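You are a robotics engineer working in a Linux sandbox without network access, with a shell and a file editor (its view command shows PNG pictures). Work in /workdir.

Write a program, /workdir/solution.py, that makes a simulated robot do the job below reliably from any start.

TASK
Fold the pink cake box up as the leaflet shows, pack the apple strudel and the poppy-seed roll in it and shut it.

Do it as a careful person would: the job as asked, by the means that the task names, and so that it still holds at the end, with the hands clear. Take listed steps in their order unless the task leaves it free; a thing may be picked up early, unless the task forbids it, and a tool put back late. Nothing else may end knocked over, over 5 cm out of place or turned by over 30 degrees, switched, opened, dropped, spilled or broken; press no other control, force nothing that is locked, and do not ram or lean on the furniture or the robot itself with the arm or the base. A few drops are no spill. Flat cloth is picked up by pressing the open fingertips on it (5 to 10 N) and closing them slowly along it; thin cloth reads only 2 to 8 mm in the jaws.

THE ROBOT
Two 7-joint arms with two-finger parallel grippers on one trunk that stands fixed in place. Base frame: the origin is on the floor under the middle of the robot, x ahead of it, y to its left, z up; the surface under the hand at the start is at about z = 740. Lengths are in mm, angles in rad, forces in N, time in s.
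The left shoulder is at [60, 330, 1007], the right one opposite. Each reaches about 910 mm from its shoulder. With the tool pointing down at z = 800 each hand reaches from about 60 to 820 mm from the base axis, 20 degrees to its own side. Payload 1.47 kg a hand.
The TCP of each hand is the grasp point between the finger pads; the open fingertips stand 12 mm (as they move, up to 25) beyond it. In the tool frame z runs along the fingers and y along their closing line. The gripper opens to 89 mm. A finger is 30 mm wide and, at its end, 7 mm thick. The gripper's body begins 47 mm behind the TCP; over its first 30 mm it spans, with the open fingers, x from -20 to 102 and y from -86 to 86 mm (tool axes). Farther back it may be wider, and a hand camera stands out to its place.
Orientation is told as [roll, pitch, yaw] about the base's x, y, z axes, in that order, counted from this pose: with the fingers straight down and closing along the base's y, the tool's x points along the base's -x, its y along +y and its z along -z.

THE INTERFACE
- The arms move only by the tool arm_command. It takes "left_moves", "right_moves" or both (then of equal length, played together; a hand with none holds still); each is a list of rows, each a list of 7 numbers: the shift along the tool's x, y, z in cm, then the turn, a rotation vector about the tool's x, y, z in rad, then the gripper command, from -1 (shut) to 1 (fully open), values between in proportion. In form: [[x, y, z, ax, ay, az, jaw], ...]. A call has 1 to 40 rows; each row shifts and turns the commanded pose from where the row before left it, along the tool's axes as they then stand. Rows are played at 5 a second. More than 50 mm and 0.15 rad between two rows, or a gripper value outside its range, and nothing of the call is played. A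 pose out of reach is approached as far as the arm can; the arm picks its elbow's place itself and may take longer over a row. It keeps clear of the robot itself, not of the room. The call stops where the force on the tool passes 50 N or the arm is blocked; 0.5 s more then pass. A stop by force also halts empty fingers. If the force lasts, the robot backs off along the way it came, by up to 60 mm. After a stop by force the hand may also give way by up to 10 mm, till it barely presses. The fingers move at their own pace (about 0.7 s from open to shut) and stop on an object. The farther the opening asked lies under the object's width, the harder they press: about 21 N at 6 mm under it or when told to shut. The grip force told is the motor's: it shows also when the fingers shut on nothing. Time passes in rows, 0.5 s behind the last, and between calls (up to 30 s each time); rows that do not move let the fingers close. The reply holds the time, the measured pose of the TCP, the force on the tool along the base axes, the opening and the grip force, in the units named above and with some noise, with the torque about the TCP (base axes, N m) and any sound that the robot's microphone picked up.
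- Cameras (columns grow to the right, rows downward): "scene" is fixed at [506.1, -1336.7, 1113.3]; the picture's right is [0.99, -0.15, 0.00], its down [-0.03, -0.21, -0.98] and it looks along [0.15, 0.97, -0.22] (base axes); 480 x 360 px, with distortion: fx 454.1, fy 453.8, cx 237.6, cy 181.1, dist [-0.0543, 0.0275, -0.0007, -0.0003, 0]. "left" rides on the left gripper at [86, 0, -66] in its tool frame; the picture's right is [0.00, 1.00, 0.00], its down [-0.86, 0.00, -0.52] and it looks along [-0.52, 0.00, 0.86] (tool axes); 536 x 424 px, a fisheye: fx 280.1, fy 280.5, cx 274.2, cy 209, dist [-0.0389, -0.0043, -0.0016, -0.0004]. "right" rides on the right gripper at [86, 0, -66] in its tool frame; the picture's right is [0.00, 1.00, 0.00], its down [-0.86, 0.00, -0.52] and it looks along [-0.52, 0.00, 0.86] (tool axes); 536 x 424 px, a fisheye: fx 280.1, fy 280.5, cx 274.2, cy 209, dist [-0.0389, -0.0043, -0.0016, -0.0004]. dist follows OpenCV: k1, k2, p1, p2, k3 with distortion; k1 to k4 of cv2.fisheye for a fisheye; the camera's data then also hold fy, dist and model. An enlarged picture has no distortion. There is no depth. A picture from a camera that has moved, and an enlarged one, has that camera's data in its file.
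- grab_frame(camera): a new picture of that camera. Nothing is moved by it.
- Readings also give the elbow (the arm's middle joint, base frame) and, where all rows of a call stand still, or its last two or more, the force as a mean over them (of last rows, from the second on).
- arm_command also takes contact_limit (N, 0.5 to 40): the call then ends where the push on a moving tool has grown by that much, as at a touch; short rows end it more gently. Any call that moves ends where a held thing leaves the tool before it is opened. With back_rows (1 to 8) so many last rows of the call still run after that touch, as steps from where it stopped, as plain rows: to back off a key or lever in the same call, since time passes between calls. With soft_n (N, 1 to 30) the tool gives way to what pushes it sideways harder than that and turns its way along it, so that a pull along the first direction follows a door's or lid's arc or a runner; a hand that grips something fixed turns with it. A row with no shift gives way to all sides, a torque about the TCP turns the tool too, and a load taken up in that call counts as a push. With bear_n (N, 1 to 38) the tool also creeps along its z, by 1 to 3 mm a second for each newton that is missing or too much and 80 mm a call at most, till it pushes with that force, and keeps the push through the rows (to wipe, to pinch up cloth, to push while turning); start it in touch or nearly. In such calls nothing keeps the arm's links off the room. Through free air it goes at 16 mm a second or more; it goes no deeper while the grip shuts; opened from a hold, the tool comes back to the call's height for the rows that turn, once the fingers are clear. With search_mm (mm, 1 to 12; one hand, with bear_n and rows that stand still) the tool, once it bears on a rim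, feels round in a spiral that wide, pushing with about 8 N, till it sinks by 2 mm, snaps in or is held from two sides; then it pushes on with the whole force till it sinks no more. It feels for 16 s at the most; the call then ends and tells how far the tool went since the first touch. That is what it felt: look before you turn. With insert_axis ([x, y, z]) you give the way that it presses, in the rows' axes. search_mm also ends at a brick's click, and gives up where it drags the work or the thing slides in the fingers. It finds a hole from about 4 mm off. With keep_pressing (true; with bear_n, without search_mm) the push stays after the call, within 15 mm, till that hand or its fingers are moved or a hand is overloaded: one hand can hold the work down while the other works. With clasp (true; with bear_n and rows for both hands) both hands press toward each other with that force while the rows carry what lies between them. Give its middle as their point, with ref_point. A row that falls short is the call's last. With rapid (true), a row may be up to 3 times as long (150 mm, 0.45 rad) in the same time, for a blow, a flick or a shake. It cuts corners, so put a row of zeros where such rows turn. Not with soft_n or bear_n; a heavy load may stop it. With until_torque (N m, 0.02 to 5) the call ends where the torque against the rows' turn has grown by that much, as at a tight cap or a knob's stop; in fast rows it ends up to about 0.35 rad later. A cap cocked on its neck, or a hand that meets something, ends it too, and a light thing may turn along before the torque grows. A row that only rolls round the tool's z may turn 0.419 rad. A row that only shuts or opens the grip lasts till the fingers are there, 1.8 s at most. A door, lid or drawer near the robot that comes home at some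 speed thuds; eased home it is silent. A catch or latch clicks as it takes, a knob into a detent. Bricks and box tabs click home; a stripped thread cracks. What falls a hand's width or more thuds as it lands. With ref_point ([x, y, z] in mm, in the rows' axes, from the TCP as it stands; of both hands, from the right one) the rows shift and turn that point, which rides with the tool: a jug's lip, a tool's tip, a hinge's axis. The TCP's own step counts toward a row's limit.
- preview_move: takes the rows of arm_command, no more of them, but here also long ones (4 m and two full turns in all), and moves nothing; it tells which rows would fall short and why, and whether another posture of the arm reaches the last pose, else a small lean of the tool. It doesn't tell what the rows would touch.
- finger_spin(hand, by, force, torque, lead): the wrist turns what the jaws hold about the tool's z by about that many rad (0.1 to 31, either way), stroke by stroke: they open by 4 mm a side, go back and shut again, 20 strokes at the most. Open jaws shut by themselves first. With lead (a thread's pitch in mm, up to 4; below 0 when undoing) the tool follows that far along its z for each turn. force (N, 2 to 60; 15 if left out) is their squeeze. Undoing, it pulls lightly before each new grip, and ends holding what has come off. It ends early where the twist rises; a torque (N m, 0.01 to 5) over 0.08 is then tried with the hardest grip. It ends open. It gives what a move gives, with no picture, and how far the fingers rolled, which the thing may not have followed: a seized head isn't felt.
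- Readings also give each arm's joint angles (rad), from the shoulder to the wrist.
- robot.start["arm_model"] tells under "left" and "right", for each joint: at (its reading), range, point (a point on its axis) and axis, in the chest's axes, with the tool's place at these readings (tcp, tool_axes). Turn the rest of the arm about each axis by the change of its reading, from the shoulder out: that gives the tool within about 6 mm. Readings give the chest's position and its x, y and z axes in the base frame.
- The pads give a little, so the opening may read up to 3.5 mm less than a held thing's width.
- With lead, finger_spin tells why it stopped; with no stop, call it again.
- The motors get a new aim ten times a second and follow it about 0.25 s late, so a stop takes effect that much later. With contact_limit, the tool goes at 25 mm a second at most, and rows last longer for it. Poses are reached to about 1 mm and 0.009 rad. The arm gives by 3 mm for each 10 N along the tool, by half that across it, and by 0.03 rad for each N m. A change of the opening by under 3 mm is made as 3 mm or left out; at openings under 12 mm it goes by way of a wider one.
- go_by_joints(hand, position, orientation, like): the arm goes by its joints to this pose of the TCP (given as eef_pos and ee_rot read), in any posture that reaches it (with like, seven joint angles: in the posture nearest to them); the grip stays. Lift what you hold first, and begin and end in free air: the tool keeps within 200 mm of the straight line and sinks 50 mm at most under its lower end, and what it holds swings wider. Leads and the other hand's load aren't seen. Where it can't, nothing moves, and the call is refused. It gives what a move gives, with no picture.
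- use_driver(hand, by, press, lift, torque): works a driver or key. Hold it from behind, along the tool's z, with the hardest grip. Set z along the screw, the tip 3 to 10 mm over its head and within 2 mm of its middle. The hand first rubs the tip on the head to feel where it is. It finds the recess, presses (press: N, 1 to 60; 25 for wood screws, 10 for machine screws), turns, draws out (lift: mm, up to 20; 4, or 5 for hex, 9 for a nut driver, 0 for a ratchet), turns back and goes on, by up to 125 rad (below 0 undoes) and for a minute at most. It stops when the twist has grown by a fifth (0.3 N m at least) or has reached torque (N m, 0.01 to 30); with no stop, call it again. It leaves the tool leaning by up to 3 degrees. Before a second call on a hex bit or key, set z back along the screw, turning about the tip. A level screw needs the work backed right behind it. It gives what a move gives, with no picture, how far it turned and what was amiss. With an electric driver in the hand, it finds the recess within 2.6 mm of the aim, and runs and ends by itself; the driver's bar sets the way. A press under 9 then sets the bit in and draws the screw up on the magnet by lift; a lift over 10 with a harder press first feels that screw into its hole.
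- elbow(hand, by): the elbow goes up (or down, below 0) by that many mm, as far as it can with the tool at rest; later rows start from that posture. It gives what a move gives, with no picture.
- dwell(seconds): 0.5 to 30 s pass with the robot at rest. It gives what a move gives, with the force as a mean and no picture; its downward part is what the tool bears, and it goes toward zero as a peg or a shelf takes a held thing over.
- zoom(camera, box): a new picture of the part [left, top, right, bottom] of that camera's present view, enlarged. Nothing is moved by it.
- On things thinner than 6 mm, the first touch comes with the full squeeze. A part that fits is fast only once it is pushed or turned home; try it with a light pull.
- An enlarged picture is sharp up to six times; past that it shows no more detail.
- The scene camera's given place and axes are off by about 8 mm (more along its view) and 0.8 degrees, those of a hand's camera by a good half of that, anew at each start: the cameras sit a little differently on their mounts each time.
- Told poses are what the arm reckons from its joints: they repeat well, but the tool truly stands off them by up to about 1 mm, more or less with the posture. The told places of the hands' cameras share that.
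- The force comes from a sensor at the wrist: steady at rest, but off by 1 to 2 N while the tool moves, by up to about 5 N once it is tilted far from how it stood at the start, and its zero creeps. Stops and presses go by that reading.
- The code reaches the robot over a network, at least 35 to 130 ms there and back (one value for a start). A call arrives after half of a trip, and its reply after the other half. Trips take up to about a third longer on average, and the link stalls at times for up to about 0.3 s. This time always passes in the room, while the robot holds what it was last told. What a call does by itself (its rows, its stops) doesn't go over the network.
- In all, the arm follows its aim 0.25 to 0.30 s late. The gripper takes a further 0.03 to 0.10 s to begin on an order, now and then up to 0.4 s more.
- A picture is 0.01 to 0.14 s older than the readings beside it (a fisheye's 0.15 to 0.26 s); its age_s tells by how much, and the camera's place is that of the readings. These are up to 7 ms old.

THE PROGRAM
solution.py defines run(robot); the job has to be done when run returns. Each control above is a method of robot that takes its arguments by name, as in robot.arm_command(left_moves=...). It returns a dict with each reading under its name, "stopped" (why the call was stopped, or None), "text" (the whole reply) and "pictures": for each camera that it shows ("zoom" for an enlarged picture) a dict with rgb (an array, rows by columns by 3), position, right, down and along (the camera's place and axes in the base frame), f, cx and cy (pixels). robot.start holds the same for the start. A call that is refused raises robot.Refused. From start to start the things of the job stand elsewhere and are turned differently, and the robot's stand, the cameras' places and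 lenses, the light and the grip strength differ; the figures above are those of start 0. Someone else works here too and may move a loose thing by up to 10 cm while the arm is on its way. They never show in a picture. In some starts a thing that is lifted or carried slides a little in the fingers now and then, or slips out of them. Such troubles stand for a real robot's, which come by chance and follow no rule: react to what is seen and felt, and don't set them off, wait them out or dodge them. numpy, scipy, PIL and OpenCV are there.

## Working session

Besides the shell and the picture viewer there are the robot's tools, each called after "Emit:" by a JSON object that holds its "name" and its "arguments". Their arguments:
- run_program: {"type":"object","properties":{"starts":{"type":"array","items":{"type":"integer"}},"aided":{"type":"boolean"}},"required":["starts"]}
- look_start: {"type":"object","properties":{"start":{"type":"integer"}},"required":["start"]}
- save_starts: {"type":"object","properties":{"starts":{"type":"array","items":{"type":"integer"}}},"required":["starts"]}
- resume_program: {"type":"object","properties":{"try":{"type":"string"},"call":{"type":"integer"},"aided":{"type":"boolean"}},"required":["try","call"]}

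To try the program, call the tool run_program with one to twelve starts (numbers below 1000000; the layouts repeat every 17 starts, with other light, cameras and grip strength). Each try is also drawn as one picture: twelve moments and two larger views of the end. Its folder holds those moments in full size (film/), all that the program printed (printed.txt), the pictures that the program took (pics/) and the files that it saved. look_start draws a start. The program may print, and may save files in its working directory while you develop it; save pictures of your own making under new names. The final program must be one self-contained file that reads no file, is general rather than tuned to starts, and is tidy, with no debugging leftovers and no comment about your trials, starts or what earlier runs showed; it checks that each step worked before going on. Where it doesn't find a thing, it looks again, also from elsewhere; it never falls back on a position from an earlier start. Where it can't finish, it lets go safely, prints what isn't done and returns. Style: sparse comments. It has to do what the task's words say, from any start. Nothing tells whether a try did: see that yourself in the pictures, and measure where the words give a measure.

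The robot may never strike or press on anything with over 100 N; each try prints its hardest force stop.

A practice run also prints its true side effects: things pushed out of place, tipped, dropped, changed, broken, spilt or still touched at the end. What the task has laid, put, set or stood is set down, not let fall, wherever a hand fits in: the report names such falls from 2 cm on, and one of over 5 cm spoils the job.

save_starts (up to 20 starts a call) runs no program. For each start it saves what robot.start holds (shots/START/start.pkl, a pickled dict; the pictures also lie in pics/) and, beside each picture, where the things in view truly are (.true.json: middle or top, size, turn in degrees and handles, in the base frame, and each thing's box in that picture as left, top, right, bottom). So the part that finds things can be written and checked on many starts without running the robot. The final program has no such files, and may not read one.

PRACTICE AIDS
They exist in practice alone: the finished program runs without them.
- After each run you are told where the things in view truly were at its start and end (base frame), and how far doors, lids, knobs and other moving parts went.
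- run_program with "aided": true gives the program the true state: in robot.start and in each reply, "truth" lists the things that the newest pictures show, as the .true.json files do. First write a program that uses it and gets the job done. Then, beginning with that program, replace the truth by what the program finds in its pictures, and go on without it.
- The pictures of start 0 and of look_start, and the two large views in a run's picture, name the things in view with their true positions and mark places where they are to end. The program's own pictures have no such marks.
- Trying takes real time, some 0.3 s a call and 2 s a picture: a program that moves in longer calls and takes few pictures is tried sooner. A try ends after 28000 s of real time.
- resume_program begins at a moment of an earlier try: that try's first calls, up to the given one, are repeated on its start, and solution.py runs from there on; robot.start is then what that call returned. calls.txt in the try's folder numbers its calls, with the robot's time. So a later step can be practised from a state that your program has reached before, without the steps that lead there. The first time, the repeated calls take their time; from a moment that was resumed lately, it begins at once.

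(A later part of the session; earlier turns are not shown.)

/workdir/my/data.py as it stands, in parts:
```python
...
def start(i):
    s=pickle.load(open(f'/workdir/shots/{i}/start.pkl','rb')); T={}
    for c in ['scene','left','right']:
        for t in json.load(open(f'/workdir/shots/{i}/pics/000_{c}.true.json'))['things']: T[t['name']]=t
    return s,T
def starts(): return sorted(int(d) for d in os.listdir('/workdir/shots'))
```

View /workdir/my/m.png

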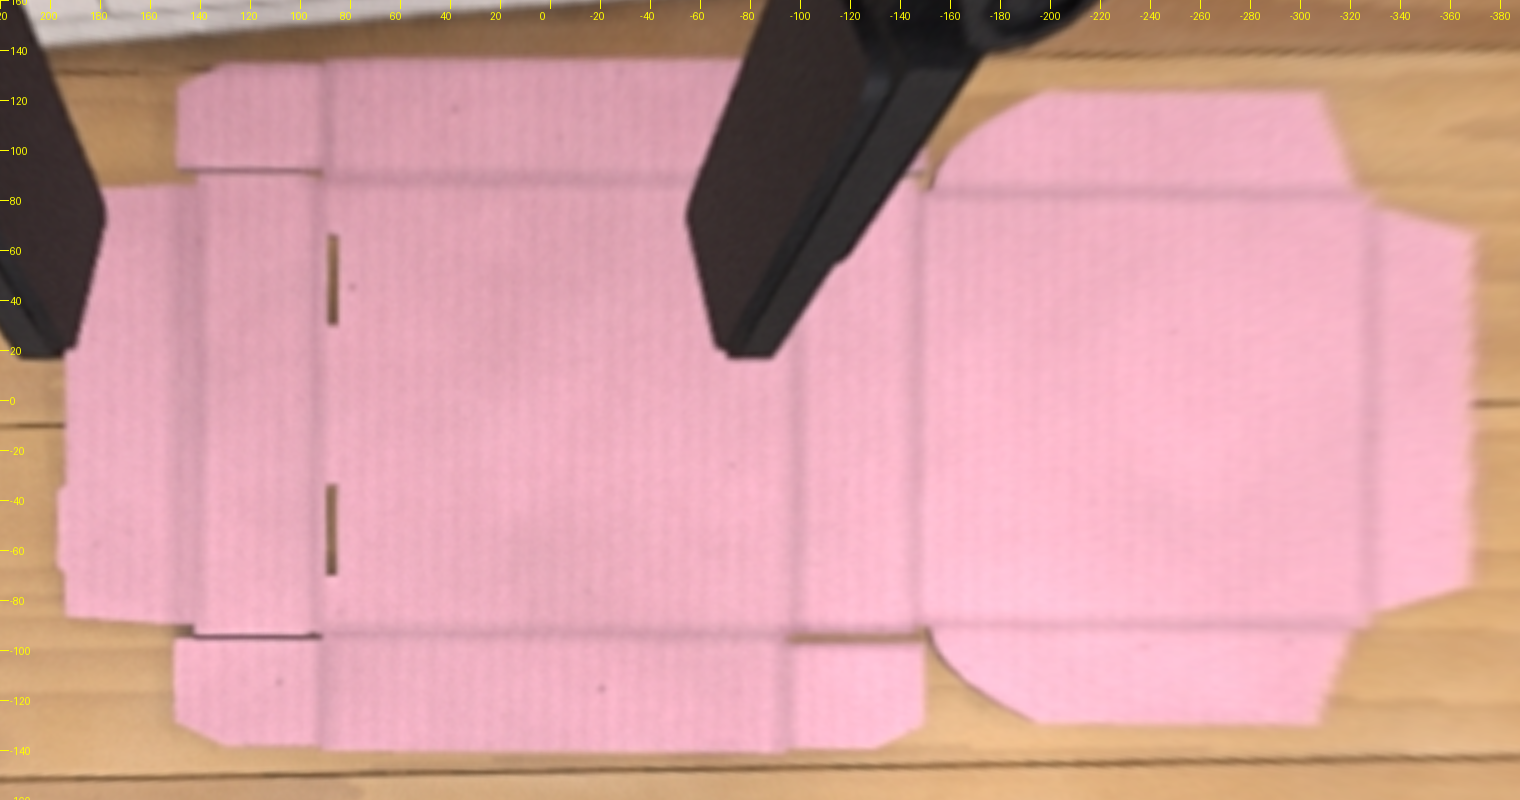

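```bash
cd /workdir && ls && ls my && wc -l my/*.py && cat my/a_motion.py
```

```text
__pycache__
my
pics
runs
shots
solution.py
start0
a_motion.py
all_left_0.png
all_left_1.png
all_right_0.png
all_right_1.png
all_scene_0.png
all_scene_1.png
b_vision.py
blank.png
build.sh
c_job.py
c_job_old.py
cam.py
data.py
dev.py
geo.py
kin.py
lay.py
leaf.png
lib0.py
lib0_old.py
m.png
m2.png
mont.py
r1.py
  190 my/a_motion.py
    0 my/b_vision.py
  294 my/c_job.py
  164 my/c_job_old.py
   22 my/cam.py
    8 my/data.py
   54 my/dev.py
   18 my/geo.py
   35 my/kin.py
   27 my/lay.py
  140 my/lib0.py
  140 my/lib0_old.py
   13 my/mont.py
   29 my/r1.py
 1134 total
from functools import partial

import cv2
import numpy as np
from scipy import ndimage
from scipy.optimize import least_squares
from scipy.spatial.transform import Rotation as Rot

X, Y, Z = np.eye(3)
DOWN = np.diag([-1.0, 1.0, -1.0])
HANDS = ('left', 'right')
OTHER = {'left': 'right', 'right': 'left'}
JOINT_GIVE = np.array([0.2, 0.7, 2.0, 1.0, 5.7, 3.6, 0.0]) * 1e-6


class Failed(Exception):
    pass


def vec(*v):
    return np.array(v, float)


def unit(v):
    return v / np.linalg.norm(v)


def sin(deg):
    return np.sin(np.radians(deg))


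def cos(deg):
    return np.cos(np.radians(deg))


def turn(axis, deg):
    return Rot.from_rotvec(np.radians(deg) * unit(axis)).as_matrix()


def upright(camera_side):
    """Tool axes with the fingers down and the camera on the given side."""
    x = unit(camera_side * vec(1, 1, 0))
    return np.array([x, np.cross(-Z, x), -Z]).T


def leaning(R, toward, deg):
    return turn(np.cross(Z, toward), deg) @ R


def tip_length(width):
    """How far the fingertips stand beyond the TCP at this opening."""
    return np.sqrt(55.0 ** 2 - (width / 2 - 9) ** 2) - 29.9


def tip_corner(R, way):
    """From the TCP to that corner of the shut fingers' end which leads along the way."""
    return R @ (vec(15, 7, 0) * np.clip(R.T @ way * 20, -1, 1) + vec(0, 0, tip_length(0)))


class Arm:
    """Kinematics of one arm, to ask for postures that are far from the joints' ends."""

    def __init__(self, model, chest):
        self.zero = np.array(model['at'])
        self.points = np.array(model['point']) + chest
        self.axes = np.array([unit(np.array(a, float)) for a in model['axis']])
        self.tcp = np.array(model['tcp']) + chest
        self.tool = Rot.from_matrix(np.array(model['tool_axes']).T).as_matrix()
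        self.shoulder = self.points[0]

    def forward(self, q):
        R, t, points, axes = np.eye(3), np.zeros(3), [], []
        for point, axis, angle in zip(self.points, self.axes, q - self.zero):
            points.append(R @ point + t)
            axes.append(R @ axis)
            E = cv2.Rodrigues(axis * angle)[0]
            t, R = t + R @ (point - E @ point), R @ E
        return R @ self.tcp + t, R @ self.tool, np.array(points), np.array(axes)

    def posture(self, p, R):
        wrist = p - 247 * R[:, 2] - self.shoulder
        heading, sign = np.arctan2(wrist[1], wrist[0]), np.sign(self.axes[0, 2])
        roll = (heading - np.arctan2(R[1, 0], R[0, 0]) + np.pi) % (2 * np.pi) - np.pi
        q = vec(sign * heading, 0.3, 0, 1.5, 0, 1.2, sign * roll)
        for i in range(50):
            at, tool, points, axes = self.forward(q)
            error = np.r_[(p - at) / 300, cv2.Rodrigues(R @ tool.T)[0].ravel()]
            J = np.vstack([np.cross(axes, at - points).T / 300, axes.T])
            inverse = J.T @ np.linalg.inv(J @ J.T + 1e-4 * np.eye(6))
            step = inverse @ error
            if i < 38:
                step -= (np.eye(7) - inverse @ J) @ (q * vec(0, 0, 0.4, 0, 0.2, 0, 0))
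            q += step * min(1, 0.4 / (np.abs(step).max() + 1e-9))
        return q


class Motion:
    """Moves the hands through poses (position, tool axes, opening) given in the base frame."""

    def __init__(self, robot):
        self.robot, self.now = robot, robot.start
        chest = np.array(robot.start['chest position'], float)
        self.arm = {h: Arm(robot.start['arm_model'][h], chest) for h in HANDS}
        self.aim = {h: (*self.pose(h), min(self.width(h), 89)) for h in HANDS}

    def note(self, reply):
        if 'left_eef_pos' in reply:
            self.now = reply
        return reply

    def pose(self, hand):
        R = Rot.from_euler('xyz', self.now[hand + '_ee_rot']).as_matrix() @ DOWN
        return np.array(self.now[hand + '_eef_pos'], float), R

    def width(self, hand):
        return self.now[hand + '_gripper_width']

    def force(self, hand):
        return np.array(self.now[hand + '_ft_force'], float)

    def sync(self, hand):
        self.aim[hand] = (*self.pose(hand), self.aim[hand][2])

    def against(self, hand, pose, force):
        """What to ask for, so that the arm stands at the pose while the force bears on the fingertips."""
        p, R, opening = pose
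        at, _, points, axes = self.arm[hand].forward(np.array(self.now[hand + '_joint angles']))
        J = np.vstack([np.cross(axes, at - points).T, axes.T])
        give = J @ (JOINT_GIVE * (J.T @ np.r_[force, np.cross(24 * R[:, 2], force)]))
        shift = give[:3] + 0.06 * force + 0.3 * R[:, 2] * (R[:, 2] @ force)
        return p - shift, Rot.from_rotvec(-give[3:]).as_matrix() @ R, opening

    def go(self, hand, *poses, step=40, swing=0.13, **options):
        """Runs straight through the poses. Returns why the call was stopped, or None."""
        p, R, width = self.aim[hand]
        rows = []
        for target, tool, opening in poses:
            spin = Rot.from_matrix(R.T @ tool).as_rotvec()
            n = int(np.ceil(max(np.linalg.norm(target - p) / step, np.linalg.norm(spin) / swing, 1e-9)))
            for i in range(1, n + 1):
                jaw = np.clip((width + (opening - width) * i / n) / 44.5 - 1, -1, 1)
                rows.append([float(v) for v in (*(R.T @ (target - p) / n / 10), *(spin / n), jaw)])
                R = R @ Rot.from_rotvec(spin / n).as_matrix()
            p, R, width = target, tool, opening
        self.aim[hand] = p, R, width
        for i in range(0, len(rows), 40):
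            reply = self.note(self.robot.arm_command(**{hand + '_moves': rows[i:i + 40]}, **options))
            if reply['stopped']:
                self.sync(hand)
                return reply['stopped']
            if 'approached as far as' in reply['text']:
                self.sync(hand)
                if np.linalg.norm(self.aim[hand][0] - p) > 12:
                    raise Failed(f'the {hand} hand fell short of a pose')
        return None

    def shift(self, hand, by, opening=None, **options):
        p, R, width = self.aim[hand]
        return self.go(hand, (p + by, R, width if opening is None else opening), **options)

    def jaws(self, hand, opening):
        p, R, _ = self.aim[hand]
        self.go(hand, *[(p, R, opening)] * 2)

    def travel(self, hand, pose):
        """Goes through free air to the pose, in a fresh posture."""
        p, R, opening = pose
        angles = Rot.from_matrix(R @ DOWN).as_euler('xyz')
        like = self.arm[hand].posture(p, R)
        self.note(self.robot.go_by_joints(hand=hand, position=p.tolist(), orientation=angles.tolist(),
                                          like=like.tolist()))
        self.sync(hand)
        if self.now['stopped']:
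            raise Failed(f'the {hand} hand met something on its way')
        self.aim[hand] = p, R, self.aim[hand][2]
        if abs(opening - self.aim[hand][2]) > 1:
            self.jaws(hand, opening)

    def lean_needed(self, hand, point, upright_reach=680):
        """The way to the shoulder, and by how much the tool must lean that way to reach the point."""
        way = (self.arm[hand].shoulder - point) * vec(1, 1, 0)
        return unit(way), float(np.degrees(np.arcsin(np.clip((np.linalg.norm(way) - upright_reach) / 271, 0, 0.82))))

    def lean_along(self, hand, point, way, least=0):
        """By how much the tool must lean along the way to reach the point."""
        offset = (point - self.arm[hand].shoulder) * vec(1, 1, 0)
        return next((a for a in range(least, 40) if np.linalg.norm(offset + 271 * sin(a) * way) < 660), 40)

    def wait(self, seconds):
        self.note(self.robot.dwell(seconds=seconds))
```

```bash
cd /workdir && cat my/c_job.py && cat my/dev.py && cat my/build.sh && cat my/data.py my/cam.py
```

```text
class Frame:
    """The box's frame: origin under the middle of its floor, y toward the front wall."""

    def __init__(self, origin, yaw):
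        self.origin, self.yaw, self.R = origin, yaw, turn(Z, yaw)

    def at(self, *p):
        return self.origin + self.R @ vec(*p)

    def way(self, x, y):
        return self.R @ vec(x, y, 0)


class Crease:
    """A crease that lies on the counter, with the panel that is to be folded about it."""

    def __init__(self, point, inward, length):
        self.point, self.inward, self.length = point + 1.5 * Z, inward, length
        self.along = np.cross(inward, Z)

    def outward(self, angle):
        return sin(angle) * Z - cos(angle) * self.inward

    def onward(self, angle):
        return cos(angle) * Z + sin(angle) * self.inward

    def face(self, angle, radius):
        """A point of the panel's outer face when it is folded up by the angle."""
        return self.point + radius * self.outward(angle) - 1.5 * self.onward(angle)


def raised(pose, by):
    return pose[0] + by * Z, pose[1], pose[2]


class Job(Motion):
    def bear(self, hand, force):
        """Corrects the aim of a hand that is in touch until it feels the force."""
        for _ in range(3):
            missing = force - self.force(hand)
            if np.linalg.norm(missing) < 3:
                return True
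            self.go(hand, *[self.against(hand, self.aim[hand], missing)] * 2)
        return np.linalg.norm(force - self.force(hand)) < 6

    def hold(self, hand, spot, newtons, brace=0 * Z):
        """Presses the card on the counter with shut fingers, leaning away from the other hand."""
        point = self.box.at(*spot, 3)
        if hand == 'left':
            way, lean = self.lean_needed(hand, point, 650)
            R = leaning(upright(-way), way, max(lean, 25))
        else:
            way = self.box.way(0, -1)
            R = leaning(upright(way), way, 20)
        self.held = pose = point - tip_corner(R, -Z), R, 0
        self.travel(hand, raised(pose, 100))
        force = newtons * Z + brace
        self.go(hand, raised(pose, 6), pose, *[self.against(hand, pose, force * k) for k in (0.3, 0.6, 1, 1)])
        ok = self.bear(hand, force)
        dbg(self, 'hold', hand, ok)

    def let_go(self, hand):
        self.go(hand, self.held, raised(self.held, 10), raised(self.held, 100))

    def drag(self, spot, target):
        """Presses the shut fingers lightly on a spot of the blank and slides that spot to the target."""
        start = self.box.at(*spot, 3)
        way, lean = max((self.lean_needed('right', p) for p in (start, target)), key=lambda v: v[1])
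        R = leaning(upright(-way), way, max(lean, 5))
        at = partial(self.tip_at, 'right', R, tip_corner(R, -Z))
        run = (target - start) * vec(1, 1, 0)
        self.travel('right', at(start + 90 * Z))
        path = [at(start + 6 * Z), at(start), at(start, 7 * Z)]
        path += [at(start + run * s, 7 * Z - 3 * unit(run)) for s in np.linspace(0, 1, 2 + int(np.linalg.norm(run) / 20))]
        self.go('right', *path, path[-1])
        dbg(self, 'dragged', 'right')
        self.go('right', at(start + run), at(start + run + 90 * Z))

    def place_blank(self, goal, handles=((-117, 120), (106, -245))):
        """Walks the blank to the goal, one end at a time."""
        for _ in range(8):
            self.locate()
            side = 1 if self.box.yaw < goal.yaw else -1
            spots = [(x * side, y) for x, y in handles]
            ways = [goal.at(*s, 0) - self.box.at(*s, 0) for s in spots]
            if max(np.linalg.norm(w) for w in ways) < 22:
                return
            spot, way = max(zip(spots, ways), key=lambda v: np.linalg.norm(v[1]))
            self.drag(spot, self.box.at(*spot, 0) + way)

    def tip_at(self, hand, R, corner, point, force=0 * Z):
        return self.against(hand, (point - corner, R, 0), force)

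    def pry_up(self, hand, crease, R, push, moment):
        """Lifts a flat panel by the friction of the shut fingers on its edge, and lets it spring back."""
        corner, length = tip_corner(R, crease.inward - 2 * Z), crease.length
        at = partial(self.tip_at, hand, R, corner)

        def pry(a, share=1.0):
            force = share * (push * crease.outward(a) - min(a / 12, 1) * moment / length * crease.onward(a))
            return at(crease.face(a, length - share * push / 5) + moved, force)

        start, edge, moved = crease.face(0, length + 7), crease.face(0, length), 0 * Z
        self.go(hand, at(start + 110 * Z), at(start + 5 * Z), at(start, 1.5 * Z), at(edge, 2.5 * Z - 1.5 * crease.inward),
                at(edge, 2.5 * Z - 0.5 * push * crease.inward), pry(0), pry(0))
        for _ in range(4):
            missing = push + self.force(hand) @ crease.inward
            if abs(missing) < 0.13 * push:
                break
            moved = moved + 0.7 * missing * crease.inward
            self.go(hand, pry(0), pry(0))
        self.go(hand, *[pry(a) for a in (4, 8, 12, 17, 23, 30, 38, 46, 54, 62)])
        p, tool = self.pose(hand)
        reached = p + tool @ R.T @ corner - crease.point
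        slid = reached @ crease.inward + np.sqrt((length - push / 8) ** 2 - reached[2] ** 2)
        dbg(self, 'pried', hand, round(slid, 1))
        self.go(hand, pry(52, 0.7), pry(40, 0.4), pry(28, 0), at(crease.face(25, length + 10) + slid * crease.inward))
        return slid * crease.inward

    def fold_over(self, hand, crease, R, angle, slide=0 * Z, last_push=5):
        """Takes a panel from behind and folds it far over, so that it springs back to about upright."""
        at, length = partial(self.tip_at, hand, R, tip_corner(R, crease.inward - 2 * Z)), crease.length
        moved = slide + self.pry_up(hand, crease, R, 15, 255)
        path = [at(crease.face(25, length + 10) + moved - 12 * Z)]
        for a in np.linspace(25, angle, 12):
            point = crease.face(a, length) + 7 * R[:, 2] if a < 95 else crease.face(a, length - 7)
            way = crease.inward if a < 95 else crease.onward(a)
            path.append(at(point + moved, -np.interp(a, (25, 60, 138, 150), (0, 5, 5, last_push)) * way))
        self.go(hand, *path)
        self.wait(5)
        dbg(self, 'over', hand)
        self.go(hand, *[at(crease.face(a, length - 7) + moved) for a in (130, 105)], at(crease.face(75, length + 15) + moved),
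                at(crease.face(75, length + 15) + moved + 45 * Z))
        dbg(self, 'folded')

    def fold_side(self, side):
        self.locate()
        inward = self.box.way(-side, 0)
        R = leaning(leaning(upright(self.box.way(0, -1)), self.box.way(0, -1), 15), inward, 5 if side < 0 else 12)
        self.travel('right', (self.box.at(150 * side, -40, 140), R, 0))
        self.hold('left', (-30 * side, 45), 25, 7 * inward)
        self.locate()
        self.fold_over('right', Crease(self.box.at(91.5 * side, 15, 0), inward, 48), R, 156, self.box.way(0, -65), 18)

    def fold_ear(self, hand, side, end, angle=160):
        """Sweeps the shut fingers round the ear's upright crease."""
        hinge = vec(96 * side, 93.3 * end, 22)
        way, lean = self.lean_needed(hand, self.box.at(135 * side, 130 * end, 0))
        R = leaning(upright(self.box.way(1, 0) if hand == 'left' else self.box.way(0, -1)), way, lean)
        path = []
        for a in np.linspace(-65, angle, 15):
            along, normal = self.box.way(-side * sin(a), end * cos(a)), self.box.way(-side * cos(a), -end * sin(a))
            half = 1.5 + 14 * (abs(sin(a)) + abs(cos(a))) if a < 90 else 1.5 + tip_corner(R, normal) @ normal - tip_length(0) * R[:, 2] @ normal
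            path.append((self.box.at(*hinge) + 36 * along - half * normal - tip_length(0) * R[:, 2], R, 0))
        if np.allclose(R, self.aim[hand][1], atol=0.5):
            self.go(hand, raised(self.aim[hand], 0), raised(path[0], 80))
        else:
            self.travel(hand, raised(path[0], 80))
        self.go(hand, *path, path[-1], step=30)
        dbg(self, 'ear', hand)
        self.go(hand, *path[-2:7:-2], raised(path[8], 80), step=30)
        dbg(self, 'ear done')

    def fold_front(self):
        inward, back = self.box.way(0, -1), self.box.way(-1, 0)
        level = leaning(upright(-back), back, self.lean_along('left', self.box.at(0, 55, 0), back))
        R = leaning(level, inward, 5)
        self.travel('left', (self.box.at(0, 205, 140), R, 0))
        moved = self.pry_up('left', Crease(self.box.at(0, 144.5, 0), inward, 52), R, 12, 175)
        wall = Crease(self.box.at(0, 96.5, 0) + moved, inward, 48)

        def raising(a, bend, force):
            """The finger behind the inner wall's end while the front wall stands at a."""
            top = wall.point + 48 * wall.outward(a) + 7 * wall.outward(a + 0.84 * bend) - 1.5 * wall.onward(a + bend)
            R = leaning(level, inward, np.interp(a, (30, 80), (-20, 0)))
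            down = wall.outward(np.maximum(a + bend, 70))
            return self.tip_at('left', R, tip_corner(R, inward - 2 * Z), top + 45 * wall.outward(a + bend) - 10 * down,
                               -force * wall.onward(a + bend))

        first = raising(0, 25, 0)
        self.go('left', (first[0] - 6 * inward, *first[1:]), first, raising(0, 42, 1), *[raising(a, 57, 2.3) for a in range(8, 90, 10)])
        dbg(self, 'front up', 'left')
        moved = moved * 0.5

        def straddle(inner, height, outer=None, force=0 * Z):
            """The inner finger's end and the outer pad at these places across the front wall."""
            opening = 0 if outer is None else outer - inner
            tip = self.box.at(0, inner + opening / 2, height) + moved
            return self.against('left', (tip - level @ vec(-15, 0, tip_length(opening)), level, opening), force)

        self.go('left', straddle(68, 69, force=2 * Z - 2 * inward), straddle(64, 62, force=4 * Z))
        dbg(self, 'top over', 'left')
        self.go('left', *[straddle(64, 62, y, 4 * Z) for y in (75, 86, 97, 108, 108)])
        dbg(self, 'open', 'left')
        for group in (((60, 52, 108), (59, 42, 106), (60, 33, 103)), ((63, 24, 101), (65, 16, 100), (67, 8, 100))):
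            self.go('left', *[straddle(*p, 3 * Z) for p in group], step=5)
            dbg(self, 'down', 'left')
        self.go('left', *[straddle(y, 8, 99) for y in (71, 75, 79, 83, 87)])
        dbg(self, 'down', 'left')
        self.go('left', *[straddle(93, 8, 93)] * 4)
        self.go('left', *[straddle(93, 5, 93, f * Z) for f in (12, 22, 30, 30)])
        dbg(self, 'pinched', 'left')
        self.go('left', *[straddle(84, 8, 104)] * 3, straddle(84, 65, 104), *[straddle(92, 65)] * 3)
        self.go('left', straddle(92, 53), *[straddle(92, 50, force=f * Z) for f in (10, 20, 28, 28, 28)])
        dbg(self, 'seated', 'left')
        self.go('left', straddle(92, 53), straddle(92, 120))
        dbg(self, 'front done')

    def fold_near_wing(self):
        inward, ahead = self.box.way(1, 0), self.box.way(0, 1)
        lean = self.lean_along('left', self.box.at(-40, -212, 0), ahead, 20)
        R = leaning(leaning(upright(-ahead), ahead, lean), inward, 5)
        self.travel('left', (self.box.at(-140, -190, 140), R, 0))
        self.hold('right', (40, -232), 25, 7 * inward)
        self.locate()
        self.fold_over('left', Crease(self.box.at(-87, -205, 0), inward, 39), R, 153)
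        self.let_go('right')

    def fold_far_wing(self):
        inward, back = self.box.way(-1, 0), self.box.way(0, -1)
        R = leaning(leaning(upright(back), back, 15), inward, 12)
        self.travel('right', (self.box.at(140, -270, 140), R, 0))
        self.hold('left', (-30, -185), 25, 7 * inward)
        self.locate()
        self.fold_over('right', Crease(self.box.at(87, -210, 0), inward, 39), R, 153, 50 * back)

    def fold_flap(self):
        inward = self.box.way(0, 1)
        R = leaning(upright(self.box.way(1, 0)), inward, 5)
        self.travel('right', (self.box.at(-25, -380, 140), R, 0))
        self.bear('left', 25 * Z + 7 * inward)
        self.locate()
        self.fold_over('right', Crease(self.box.at(-25, -327.5, 0), inward, 39.5), R, 170, last_push=12)
        self.let_go('left')

    def behind_lid(self, y, z, lean):
        """The right hand's leading corner at this place behind the lid, with the tool leaning back."""
        back = self.box.way(0, -1)
        R = leaning(upright(back), back, lean)
        return self.box.at(0, y, z) - R @ vec(-15, 0, tip_length(0)), R, 0

    def raise_lid(self):
        inward = self.box.way(0, 1)
        R = leaning(upright(-inward), inward, 3)
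        self.travel('right', (self.box.at(0, -355, 140), R, 0))
        self.hold('left', (-20, 40), 22, 4 * inward)
        self.locate()
        self.pry_up('right', Crease(self.box.at(0, -144.5, 0), inward, 184.5), R, 9, 150)
        dbg(self, 'lid pried')
        def round_(hinge, angle, radius, lean):
            return self.behind_lid(hinge - radius * cos(angle), 1.5 + radius * sin(angle), lean)

        lid, wall = partial(round_, -146), partial(round_, -96.5)
        self.go('right', lid(14, 205, 35), lid(16, 160, 40), *[lid(a, 160, 45) for a in range(26, 80, 10)], lid(76, 42, 42), step=15)
        dbg(self, 'lid up', 'right')
        for group in ((44, 52), (60, 68), (76, 84), (90, 96)):
            self.go('right', *[wall(a, np.interp(a, (40, 60), (74, 79)), np.interp(a, (40, 96), (42, 25))) for a in group], step=8)
            dbg(self, 'wall up', 'right')
        snap(self, 'f1')
        self.wait(5)
        self.go('right', *[wall(a, 81, 35) for a in (80, 65, 50)], self.behind_lid(-240, 70, 40), self.behind_lid(-290, 130, 30))
        dbg(self, 'lid free', 'right'); snap(self, 'f2')
        self.let_go('left')
        dbg(self, 'lid done')

    def shut_lid(self):
        ahead = self.box.way(0, 1)
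        R = leaning(upright(ahead), ahead, 30)
        stop = self.box.at(0, 100, 38) - R @ vec(-15, 0, tip_length(0)), R, 0
        self.travel('left', raised(stop, 100))
        self.go('left', stop)

        def round_(hinge, angle, radius, lean):
            return self.behind_lid(hinge[0] - radius * cos(angle), hinge[1] + radius * sin(angle), lean)

        lid, wall, top = partial(round_, (-138, 27)), partial(round_, (-96.5, 1.5)), partial(round_, (-96.5, 51))
        self.travel('right', lid(35, 230, 35))
        self.go('right', lid(40, 150, 45), *[lid(a, 150, 45) for a in range(50, 91, 10)], lid(88, 42, 35), step=15)
        dbg(self, 'lid up', 'right')
        for group in ((66, 74, 82), (90, 96), (102, 108), (112, 116)):
            self.go('right', *[wall(a, 80, np.interp(a, (60, 116), (35, 10))) for a in group], step=8)
            dbg(self, 'wall up', 'right')
        snap(self, 'f1')
        for group in ((155, 162), (168, 173), (177, 181)):
            self.go('right', *[top(a, 42 + (a - 150) / 2, np.interp(a, (150, 175), (10, 0))) for a in group], step=4)
            dbg(self, 'lid down', 'right')
        snap(self, 'f2')
        self.go('right', top(160, 60, 0), top(130, 120, 0))
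        dbg(self, 'free', 'right')

    def locate(self):
        true_box(self)


# ---- development only ----
from PIL import Image
np.set_printoptions(precision=1, suppress=True, linewidth=200)
MODEL = {'left': {'at': [0.67108, -0.30072, -0.26512, 2.22599, -0.08343, 1.20794, -2.69461], 'range': [[-3.05433, 3.05433], [-2.02458, 2.05949], [-3.05433, 3.05433], [-0.05236, 3.15905], [-3.05433, 3.05433], [-1.65806, 3.10669], [-3.05433, 3.05433]], 'point': [[60.0, 330.0, 0.0], [60.0, 330.0, 0.0], [-8.0, 384.0, 279.9], [38.5, 364.6, 294.9], [354.7, 220.2, 245.4], [354.7, 220.2, 245.4], [423.3, 187.4, 148.3]], 'axis': [[0.0, 0.0, -1.0], [0.6218, 0.7832, 0.0], [0.2319, -0.1841, -0.9551], [0.4041, 0.9114, -0.0776], [-0.843, 0.404, 0.3553], [0.4323, 0.9017, 0.0004], [0.0002, -0.0005, 1.0]], 'slides': [False, False, False, False, False, False, False], 'tcp': [423.2, 187.5, -1.5], 'tool_axes': [[-1.0, 0.0, 0.0002], [0.0, 1.0, 0.0005], [-0.0002, 0.0005, -1.0]]}, 'right': {'at': [1.39155, -0.5681, -0.7957, 2.07939, -0.39567, 1.48772, -2.42793], 'range': [[-3.05433, 3.05433], [-2.02458, 2.05949], [-3.05433, 3.05433], [-0.05236, 3.15905], [-3.05433, 3.05433], [-1.65806, 3.10669], [-3.05433, 3.05433]], 'point': [[60.0, -330.0, 0.0], [60.0, -330.0, 0.0], [31.9, -485.1, 247.0], [74.3, -461.3, 266.7], [356.0, -256.2, 310.1], [356.0, -256.2, 310.1], [413.5, -206.3, 213.2]], 'axis': [[0.0, 0.0, 1.0], [-0.984, 0.1783, 0.0], [-0.0959, -0.5294, 0.8429], [-0.5813, 0.7172, 0.3843], [0.7525, 0.6535, -0.0816], [-0.6557, 0.755, 0.0002], [0.001, 0.0011, -1.0]], 'slides': [False, False, False, False, False, False, False], 'tcp': [413.7, -206.1, 63.4], 'tool_axes': [[-1.0, -0.0015, -0.001], [-0.0015, 1.0, 0.0011], [0.001, 0.0011, -1.0]]}}
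TRUTH = {}
_note = Motion.note
def _dev_note(self, reply):
    for t in reply.get('truth') or []:
        TRUTH[t['name'].replace('pink cake box ', '')] = t
    extra = [l for l in reply.get('text', '').split('\n') if 'approached' in l or 'clear of' in l]
    if extra: print('  !', extra[0][:230], [np.round(reply[h + '_joint angles'], 2).tolist() for h in HANDS if extra[0].startswith(h)])
    if reply.get('stopped'): print('  STOP', str(reply['stopped'])[:200])
    for l in reply.get('text', '').split('\n'):
        if any(w in l for w in ('sound', 'click', 'heard', 'thud', 'crack')): print('  SOUND', l[:150])
    return _note(self, reply)
Motion.note = _dev_note
def angles():
    b = TRUTH.get('pink cake box')
    if not b: return ''
    if not hasattr(angles, 'last'): angles.last = {}
    new = {n: round(t['now']) for n, t in TRUTH.items() if 'now' in t}
    changed = [n for n in new if abs(new[n] - angles.last.get(n, 0)) > 1]
    angles.last.update({n: new[n] for n in changed})
    short = lambda n: n.replace('right', 'R').replace('left', 'L').replace('front', 'f').replace('back', 'b').replace(' ', '')
    return ' '.join(f"{short(n)}={t['now']:.0f}" for n, t in TRUTH.items() if n in changed) + f" |{b['centre'][0]:.0f} {b['centre'][1]:.0f} {(b['yaw'] + 360) % 360 - 180:.0f}" + (f" z={b['centre'][2]} tilt={b['tilt']}" if b['tilt'] or b['centre'][2] > 742 else '')
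def dbg(job, label, hand=None, *more):
    s = ''
    if hand:
        p, _ = job.pose(hand); B = job.box.R
        s = f"p={B.T @ (p - job.box.origin)} e={B.T @ (p - job.aim[hand][0])} F={B.T @ job.force(hand)} w={job.width(hand)}"
    print(f"{job.now['time']:.0f}", label, s, *more, angles())
def snap(job, name, cam='scene', box=None):
    if cam == 'scene' and box is None:
        c = job.scene; d = job.box.at(0, -40, 40) - c['position']; z = d @ np.array(c['along'])
        u, v, s = c['cx'] + c['f'] * (d @ np.array(c['right'])) / z, c['cy'] + c['f'] * (d @ np.array(c['down'])) / z, c['f'] * 230 / z
        box = [max(u - s, 0), max(v - s * 0.85, 0), min(u + s, 479), min(v + s * 0.65, 359)]
    r = job.note(job.robot.grab_frame(camera=cam) if box is None else job.robot.zoom(camera=cam, box=[int(v) for v in box]))
    Image.fromarray(r['pictures'][cam if box is None else 'zoom']['rgb']).save(name + '.png')
def true_box(job):
    b = TRUTH['pink cake box']
    job.box = Frame(vec(*b['centre'][:2], 740), (b['yaw'] + 360) % 360 - 180)
def make(robot):
    robot.start.setdefault('arm_model', MODEL)
    robot.start.setdefault('chest position', [0, 0, 1007.1])
    job = Job(robot); job.note(robot.start)
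    job.scene = robot.grab_frame(camera='scene'); job.note(job.scene); job.scene = job.scene['pictures']['scene']
    return job
def sheet(names, out='sheet'):
    ims = [Image.open(n + '.png') for n in names]
    M = Image.new('RGB', (480 * min(len(ims), 3), 360 * ((len(ims) + 2) // 3)))
    for k, im in enumerate(ims): M.paste(im.resize((480, 360)), (k % 3 * 480, k // 3 * 360))
    M.save(out + '.png')
#!/bin/bash
# usage: build.sh < run-part
cd /workdir; cat my/a_motion.py my/b_vision.py my/c_job.py my/dev.py > solution.py; cat >> solution.py; python3 -m py_compile solution.py
import sys,json,pickle,os,numpy as np
sys.path.insert(0,'/workdir/my')
def start(i):
    s=pickle.load(open(f'/workdir/shots/{i}/start.pkl','rb')); T={}
    for c in ['scene','left','right']:
        for t in json.load(open(f'/workdir/shots/{i}/pics/000_{c}.true.json'))['things']: T[t['name']]=t
    return s,T
def starts(): return sorted(int(d) for d in os.listdir('/workdir/shots'))
import numpy as np, cv2, json
from PIL import Image
def load(f):
    c=json.load(open(f[:-4]+'.json')); c={k:(np.array(v) if isinstance(v,list) else v) for k,v in c.items()}
    c['rgb']=np.array(Image.open(f).convert('RGB')); return c
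def project(c,P):
    d=np.asarray(P,float)-c['position']; x,y,z=d@c['right'],d@c['down'],d@c['along']
    m=c.get('model'); fy=c.get('fy',c['f'])
    if m=='fisheye':
        r=np.hypot(x,y)+1e-9; t=np.arctan2(r,z); k=c['dist']; t2=t*t
        s=t*(1+t2*(k[0]+t2*(k[1]+t2*(k[2]+t2*k[3]))))/r; u,v=x*s,y*s; bad=t>1.35
    else:
        bad=z<1; z=np.maximum(z,1); u,v=x/z,y/z
        if m=='radial':
            k1,k2,p1,p2,k3=c['dist']; r2=u*u+v*v; s=1+r2*(k1+r2*(k2+r2*k3)); bad|=r2>1
            u,v=u*s+2*p1*u*v+p2*(r2+2*u*u),v*s+p1*(r2+2*v*v)+2*p2*u*v
    out=np.stack([u*c['f']+c['cx'],v*fy+c['cy']],-1); out[bad]=-1e4
    return out
def rect(c,o,ex,ey,w,h):
    j,i=np.meshgrid(np.arange(w),np.arange(h))
    uv=project(c,np.array(o)+j[...,None]*np.array(ex)+i[...,None]*np.array(ey)).astype(np.float32)
    return cv2.remap(c['rgb'],uv[...,0],uv[...,1],cv2.INTER_CUBIC)
```

```bash
cd /workdir && ls runs | tail -5 && ls runs/047_start8 && cat my/lay.py && python3 -c "
import sys; sys.path.insert(0,'my')
from data import *
for i in starts():
    s,T=start(i)
    print(i, [n for n in T if not n.startswith('pink cake box ')])
s,T=start(0)
print(s.keys())
for n,t in T.items(): print(n,t)
"
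```

```text
046_start8
047_start8
048_start8
049_start8
050_start8
a.png
a2.png
calls.txt
film
film.png
p.png
p2.png
pics
printed.txt
sheet.png
solution.py
import json,numpy as np,cv2,sys
sys.path.insert(0,'my')
from cam import *
from PIL import Image,ImageDraw
ims=[]
for i in range(17):
    T={}
    for c in ['scene','left','right']:
        for t in json.load(open(f'shots/{i}/pics/000_{c}.true.json'))['things']: T[t['name']]=t
    b=T['pink cake box']; bo=T.get('cooling board',dict(centre=[0,0],yaw=0))
    s=f"{i:2d} box {b['centre'][:2]} {(b['yaw']+360)%360-180:.0f} board {bo['centre'][:2]} {bo['yaw']}"
    for n,t in T.items():
        if not n.startswith('pink') and n not in('cooling board','apple strudel','poppy-seed roll'): s+=f" | {n} {t.get('centre')} {t.get('size')} {t.get('yaw')}"
    print(s)
    out=None
    for c in('right','left'):
        cam=load(f'shots/{i}/pics/000_{c}.png')
        im=rect(cam,[1050,550,740],[0,-4,0],[-4,0,0],340,200)
        if out is None: out=im
        else: out[:,:120]=im[:,:120]
    I=Image.fromarray(out); d=ImageDraw.Draw(I); d.text((2,2),str(i),fill=(255,255,0))
    for x in (400,500,600,700,800): d.line([0,(1050-x)/4,6,(1050-x)/4],fill=(0,255,0))
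    d.line([137,0,137,200],fill=(0,255,0))
    ims.append(I)
M=Image.new('RGB',(340*4,200*5))
for k,I in enumerate(ims): M.paste(I,(k%4*340,k//4*200))
M.save('my/m.png')
0 ['pink cake box', 'apple strudel', 'poppy-seed roll', 'cooling board']
1 ['pink cake box', 'apple strudel', 'poppy-seed roll', 'cooling board']
2 ['pink cake box', 'apple strudel', 'poppy-seed roll', 'cooling board']
3 ['pink cake box', 'apple strudel', 'poppy-seed roll', 'cooling board']
4 ['pink cake box', 'apple strudel', 'poppy-seed roll', 'cooling board']
5 ['pink cake box', 'apple strudel', 'poppy-seed roll', 'cooling board']
6 ['pink cake box', 'apple strudel', 'poppy-seed roll']
7 ['pink cake box', 'apple strudel', 'poppy-seed roll']
8 ['pink cake box', 'apple strudel', 'poppy-seed roll', 'cooling board']
9 ['pink cake box', 'apple strudel', 'poppy-seed roll']
10 ['pink cake box', 'apple strudel', 'poppy-seed roll', 'folded green t-shirt', 'folded blue t-shirt']
11 ['pink cake box', 'apple strudel', 'poppy-seed roll', 'cooling board', 'leaven crock']
12 ['pink cake box', 'apple strudel', 'poppy-seed roll', 'folded green t-shirt', 'folded blue t-shirt']
13 ['pink cake box', 'apple strudel', 'poppy-seed roll', 'cooling board']
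14 ['pink cake box', 'apple strudel', 'poppy-seed roll', 'folded green t-shirt', 'folded blue t-shirt']
15 ['pink cake box', 'apple strudel', 'poppy-seed roll', 'folded green t-shirt', 'folded blue t-shirt']
16 ['pink cake box', 'apple strudel', 'poppy-seed roll', 'cooling board']
dict_keys(['stopped', 'text', 'time', 'left_eef_pos', 'left_ee_rot', 'left_ft_force', 'left_wrist_torque', 'left_gripper_width', 'left_finger_force', 'left_joint angles', 'left_elbow', 'right_eef_pos', 'right_ee_rot', 'right_ft_force', 'right_wrist_torque', 'right_gripper_width', 'right_finger_force', 'right_joint angles', 'right_elbow', 'chest position', 'chest axes', 'pictures', 'arm_model'])
pink cake box {'name': 'pink cake box', 'centre': [607.0, -113.0, 741.0], 'size': [183.0, 193.0, 3.0], 'yaw': 175.0, 'tilt': 0, 'foot_top_z': [740.0, 743.0], 'box': [269, 174, 392, 269]}
apple strudel {'name': 'apple strudel', 'centre': [800.0, 210.0, 769.0], 'size': [52.0, 150.0, 30.0], 'yaw': -145.0, 'tilt': 0, 'foot_top_z': [754.0, 784.0], 'box': [426, 271, 474, 311]}
pink cake box inside {'name': 'pink cake box inside', 'top': [607.0, -115.0, 743.0], 'size': [156.0, 156.0], 'yaw': 175.0}
poppy-seed roll {'name': 'poppy-seed roll', 'centre': [731.0, 162.0, 769.0], 'size': [52.0, 150.0, 30.0], 'yaw': -145.0, 'tilt': 0, 'foot_top_z': [754.0, 784.0], 'box': [415, 249, 472, 297]}
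pink cake box right front ear {'name': 'pink cake box right front ear', 'centre': [502.0, 18.0, 741.0], 'handles': [[508.0, 41.0, 741.0]], 'moves': 'turns', 'axis': [1.0, -0.08, 0.0], 'pivot': [499.0, -11.0, 741.0], 'now': -0.0, 'shut_open': [90.0, 0.0], 'box': [390, 160, 425, 187]}
pink cake box right back ear {'name': 'pink cake box right back ear', 'centre': [482.0, -223.0, 741.0], 'handles': [[484.0, -244.0, 741.0]], 'moves': 'turns', 'axis': [-1.0, 0.08, 0.0], 'pivot': [483.0, -196.0, 741.0], 'now': 0.0, 'shut_open': [90.0, 0.0], 'box': [244, 145, 282, 174]}
pink cake box right side {'name': 'pink cake box right side', 'centre': [492.0, -104.0, 741.0], 'moves': 'turns', 'axis': [0.08, 1.0, 0.0], 'pivot': [516.0, -106.0, 741.0], 'now': 0.0, 'shut_open': [90.0, 0.0], 'box': [280, 145, 399, 185]}
pink cake box inner wall {'name': 'pink cake box inner wall', 'centre': [622.0, 61.0, 741.0], 'handles': [[623.0, 77.0, 741.0]], 'moves': 'turns', 'axis': [1.0, -0.08, 0.0], 'pivot': [620.0, 38.0, 741.0], 'now': 0.0, 'shut_open': [90.0, 0.0], 'box': [393, 189, 437, 263]}
pink cake box right lid wing {'name': 'pink cake box right lid wing', 'centre': [481.0, -343.0, 741.0], 'handles': [[467.0, -353.0, 741.0]], 'moves': 'turns', 'axis': [0.08, 1.0, 0.0], 'pivot': [500.0, -341.0, 741.0], 'now': 0.0, 'shut_open': [90.0, 0.0], 'box': [141, 142, 242, 178]}
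pink cake box wall top {'name': 'pink cake box wall top', 'centre': [619.0, 34.0, 741.0], 'moves': 'turns', 'axis': [1.0, -0.08, 0.0], 'pivot': [619.0, 31.0, 741.0], 'now': -0.0, 'shut_open': [90.0, 0.0], 'box': [389, 189, 418, 260]}
pink cake box front wall {'name': 'pink cake box front wall', 'centre': [617.0, 7.0, 741.0], 'moves': 'turns', 'axis': [1.0, -0.08, 0.0], 'pivot': [615.0, -17.0, 741.0], 'now': -0.0, 'shut_open': [90.0, 0.0], 'box': [366, 184, 415, 268]}
pink cake box back wall {'name': 'pink cake box back wall', 'centre': [597.0, -234.0, 741.0], 'moves': 'turns', 'axis': [-1.0, 0.08, 0.0], 'pivot': [599.0, -210.0, 741.0], 'now': -0.0, 'shut_open': [90.0, 0.0], 'box': [243, 172, 277, 264]}
pink cake box lid {'name': 'pink cake box lid', 'centre': [587.0, -349.0, 741.0], 'moves': 'turns', 'axis': [-1.0, 0.08, 0.0], 'pivot': [595.0, -257.0, 741.0], 'now': 0.0, 'shut_open': [90.0, 0.0], 'box': [139, 166, 246, 260]}
cooling board {'name': 'cooling board', 'centre': [765.0, 186.0, 747.0], 'size': [150.0, 190.0, 14.0], 'yaw': -145.0, 'tilt': 0, 'foot_top_z': [740.0, 754.0], 'box': [414, 239, 476, 288]}
pink cake box left back ear {'name': 'pink cake box left back ear', 'centre': [712.0, -243.0, 741.0], 'handles': [[701.0, -262.0, 741.0]], 'moves': 'turns', 'axis': [-1.0, 0.08, 0.0], 'pivot': [715.0, -216.0, 741.0], 'now': 0.0, 'shut_open': [90.0, 0.0], 'box': [241, 263, 270, 281]}
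pink cake box lid flap {'name': 'pink cake box lid flap', 'centre': [578.0, -459.0, 741.0], 'handles': [[577.0, -472.0, 741.0]], 'moves': 'turns', 'axis': [-1.0, 0.08, 0.0], 'pivot': [579.0, -440.0, 741.0], 'now': 0.0, 'shut_open': [90.0, 0.0], 'box': [121, 172, 152, 249]}
```

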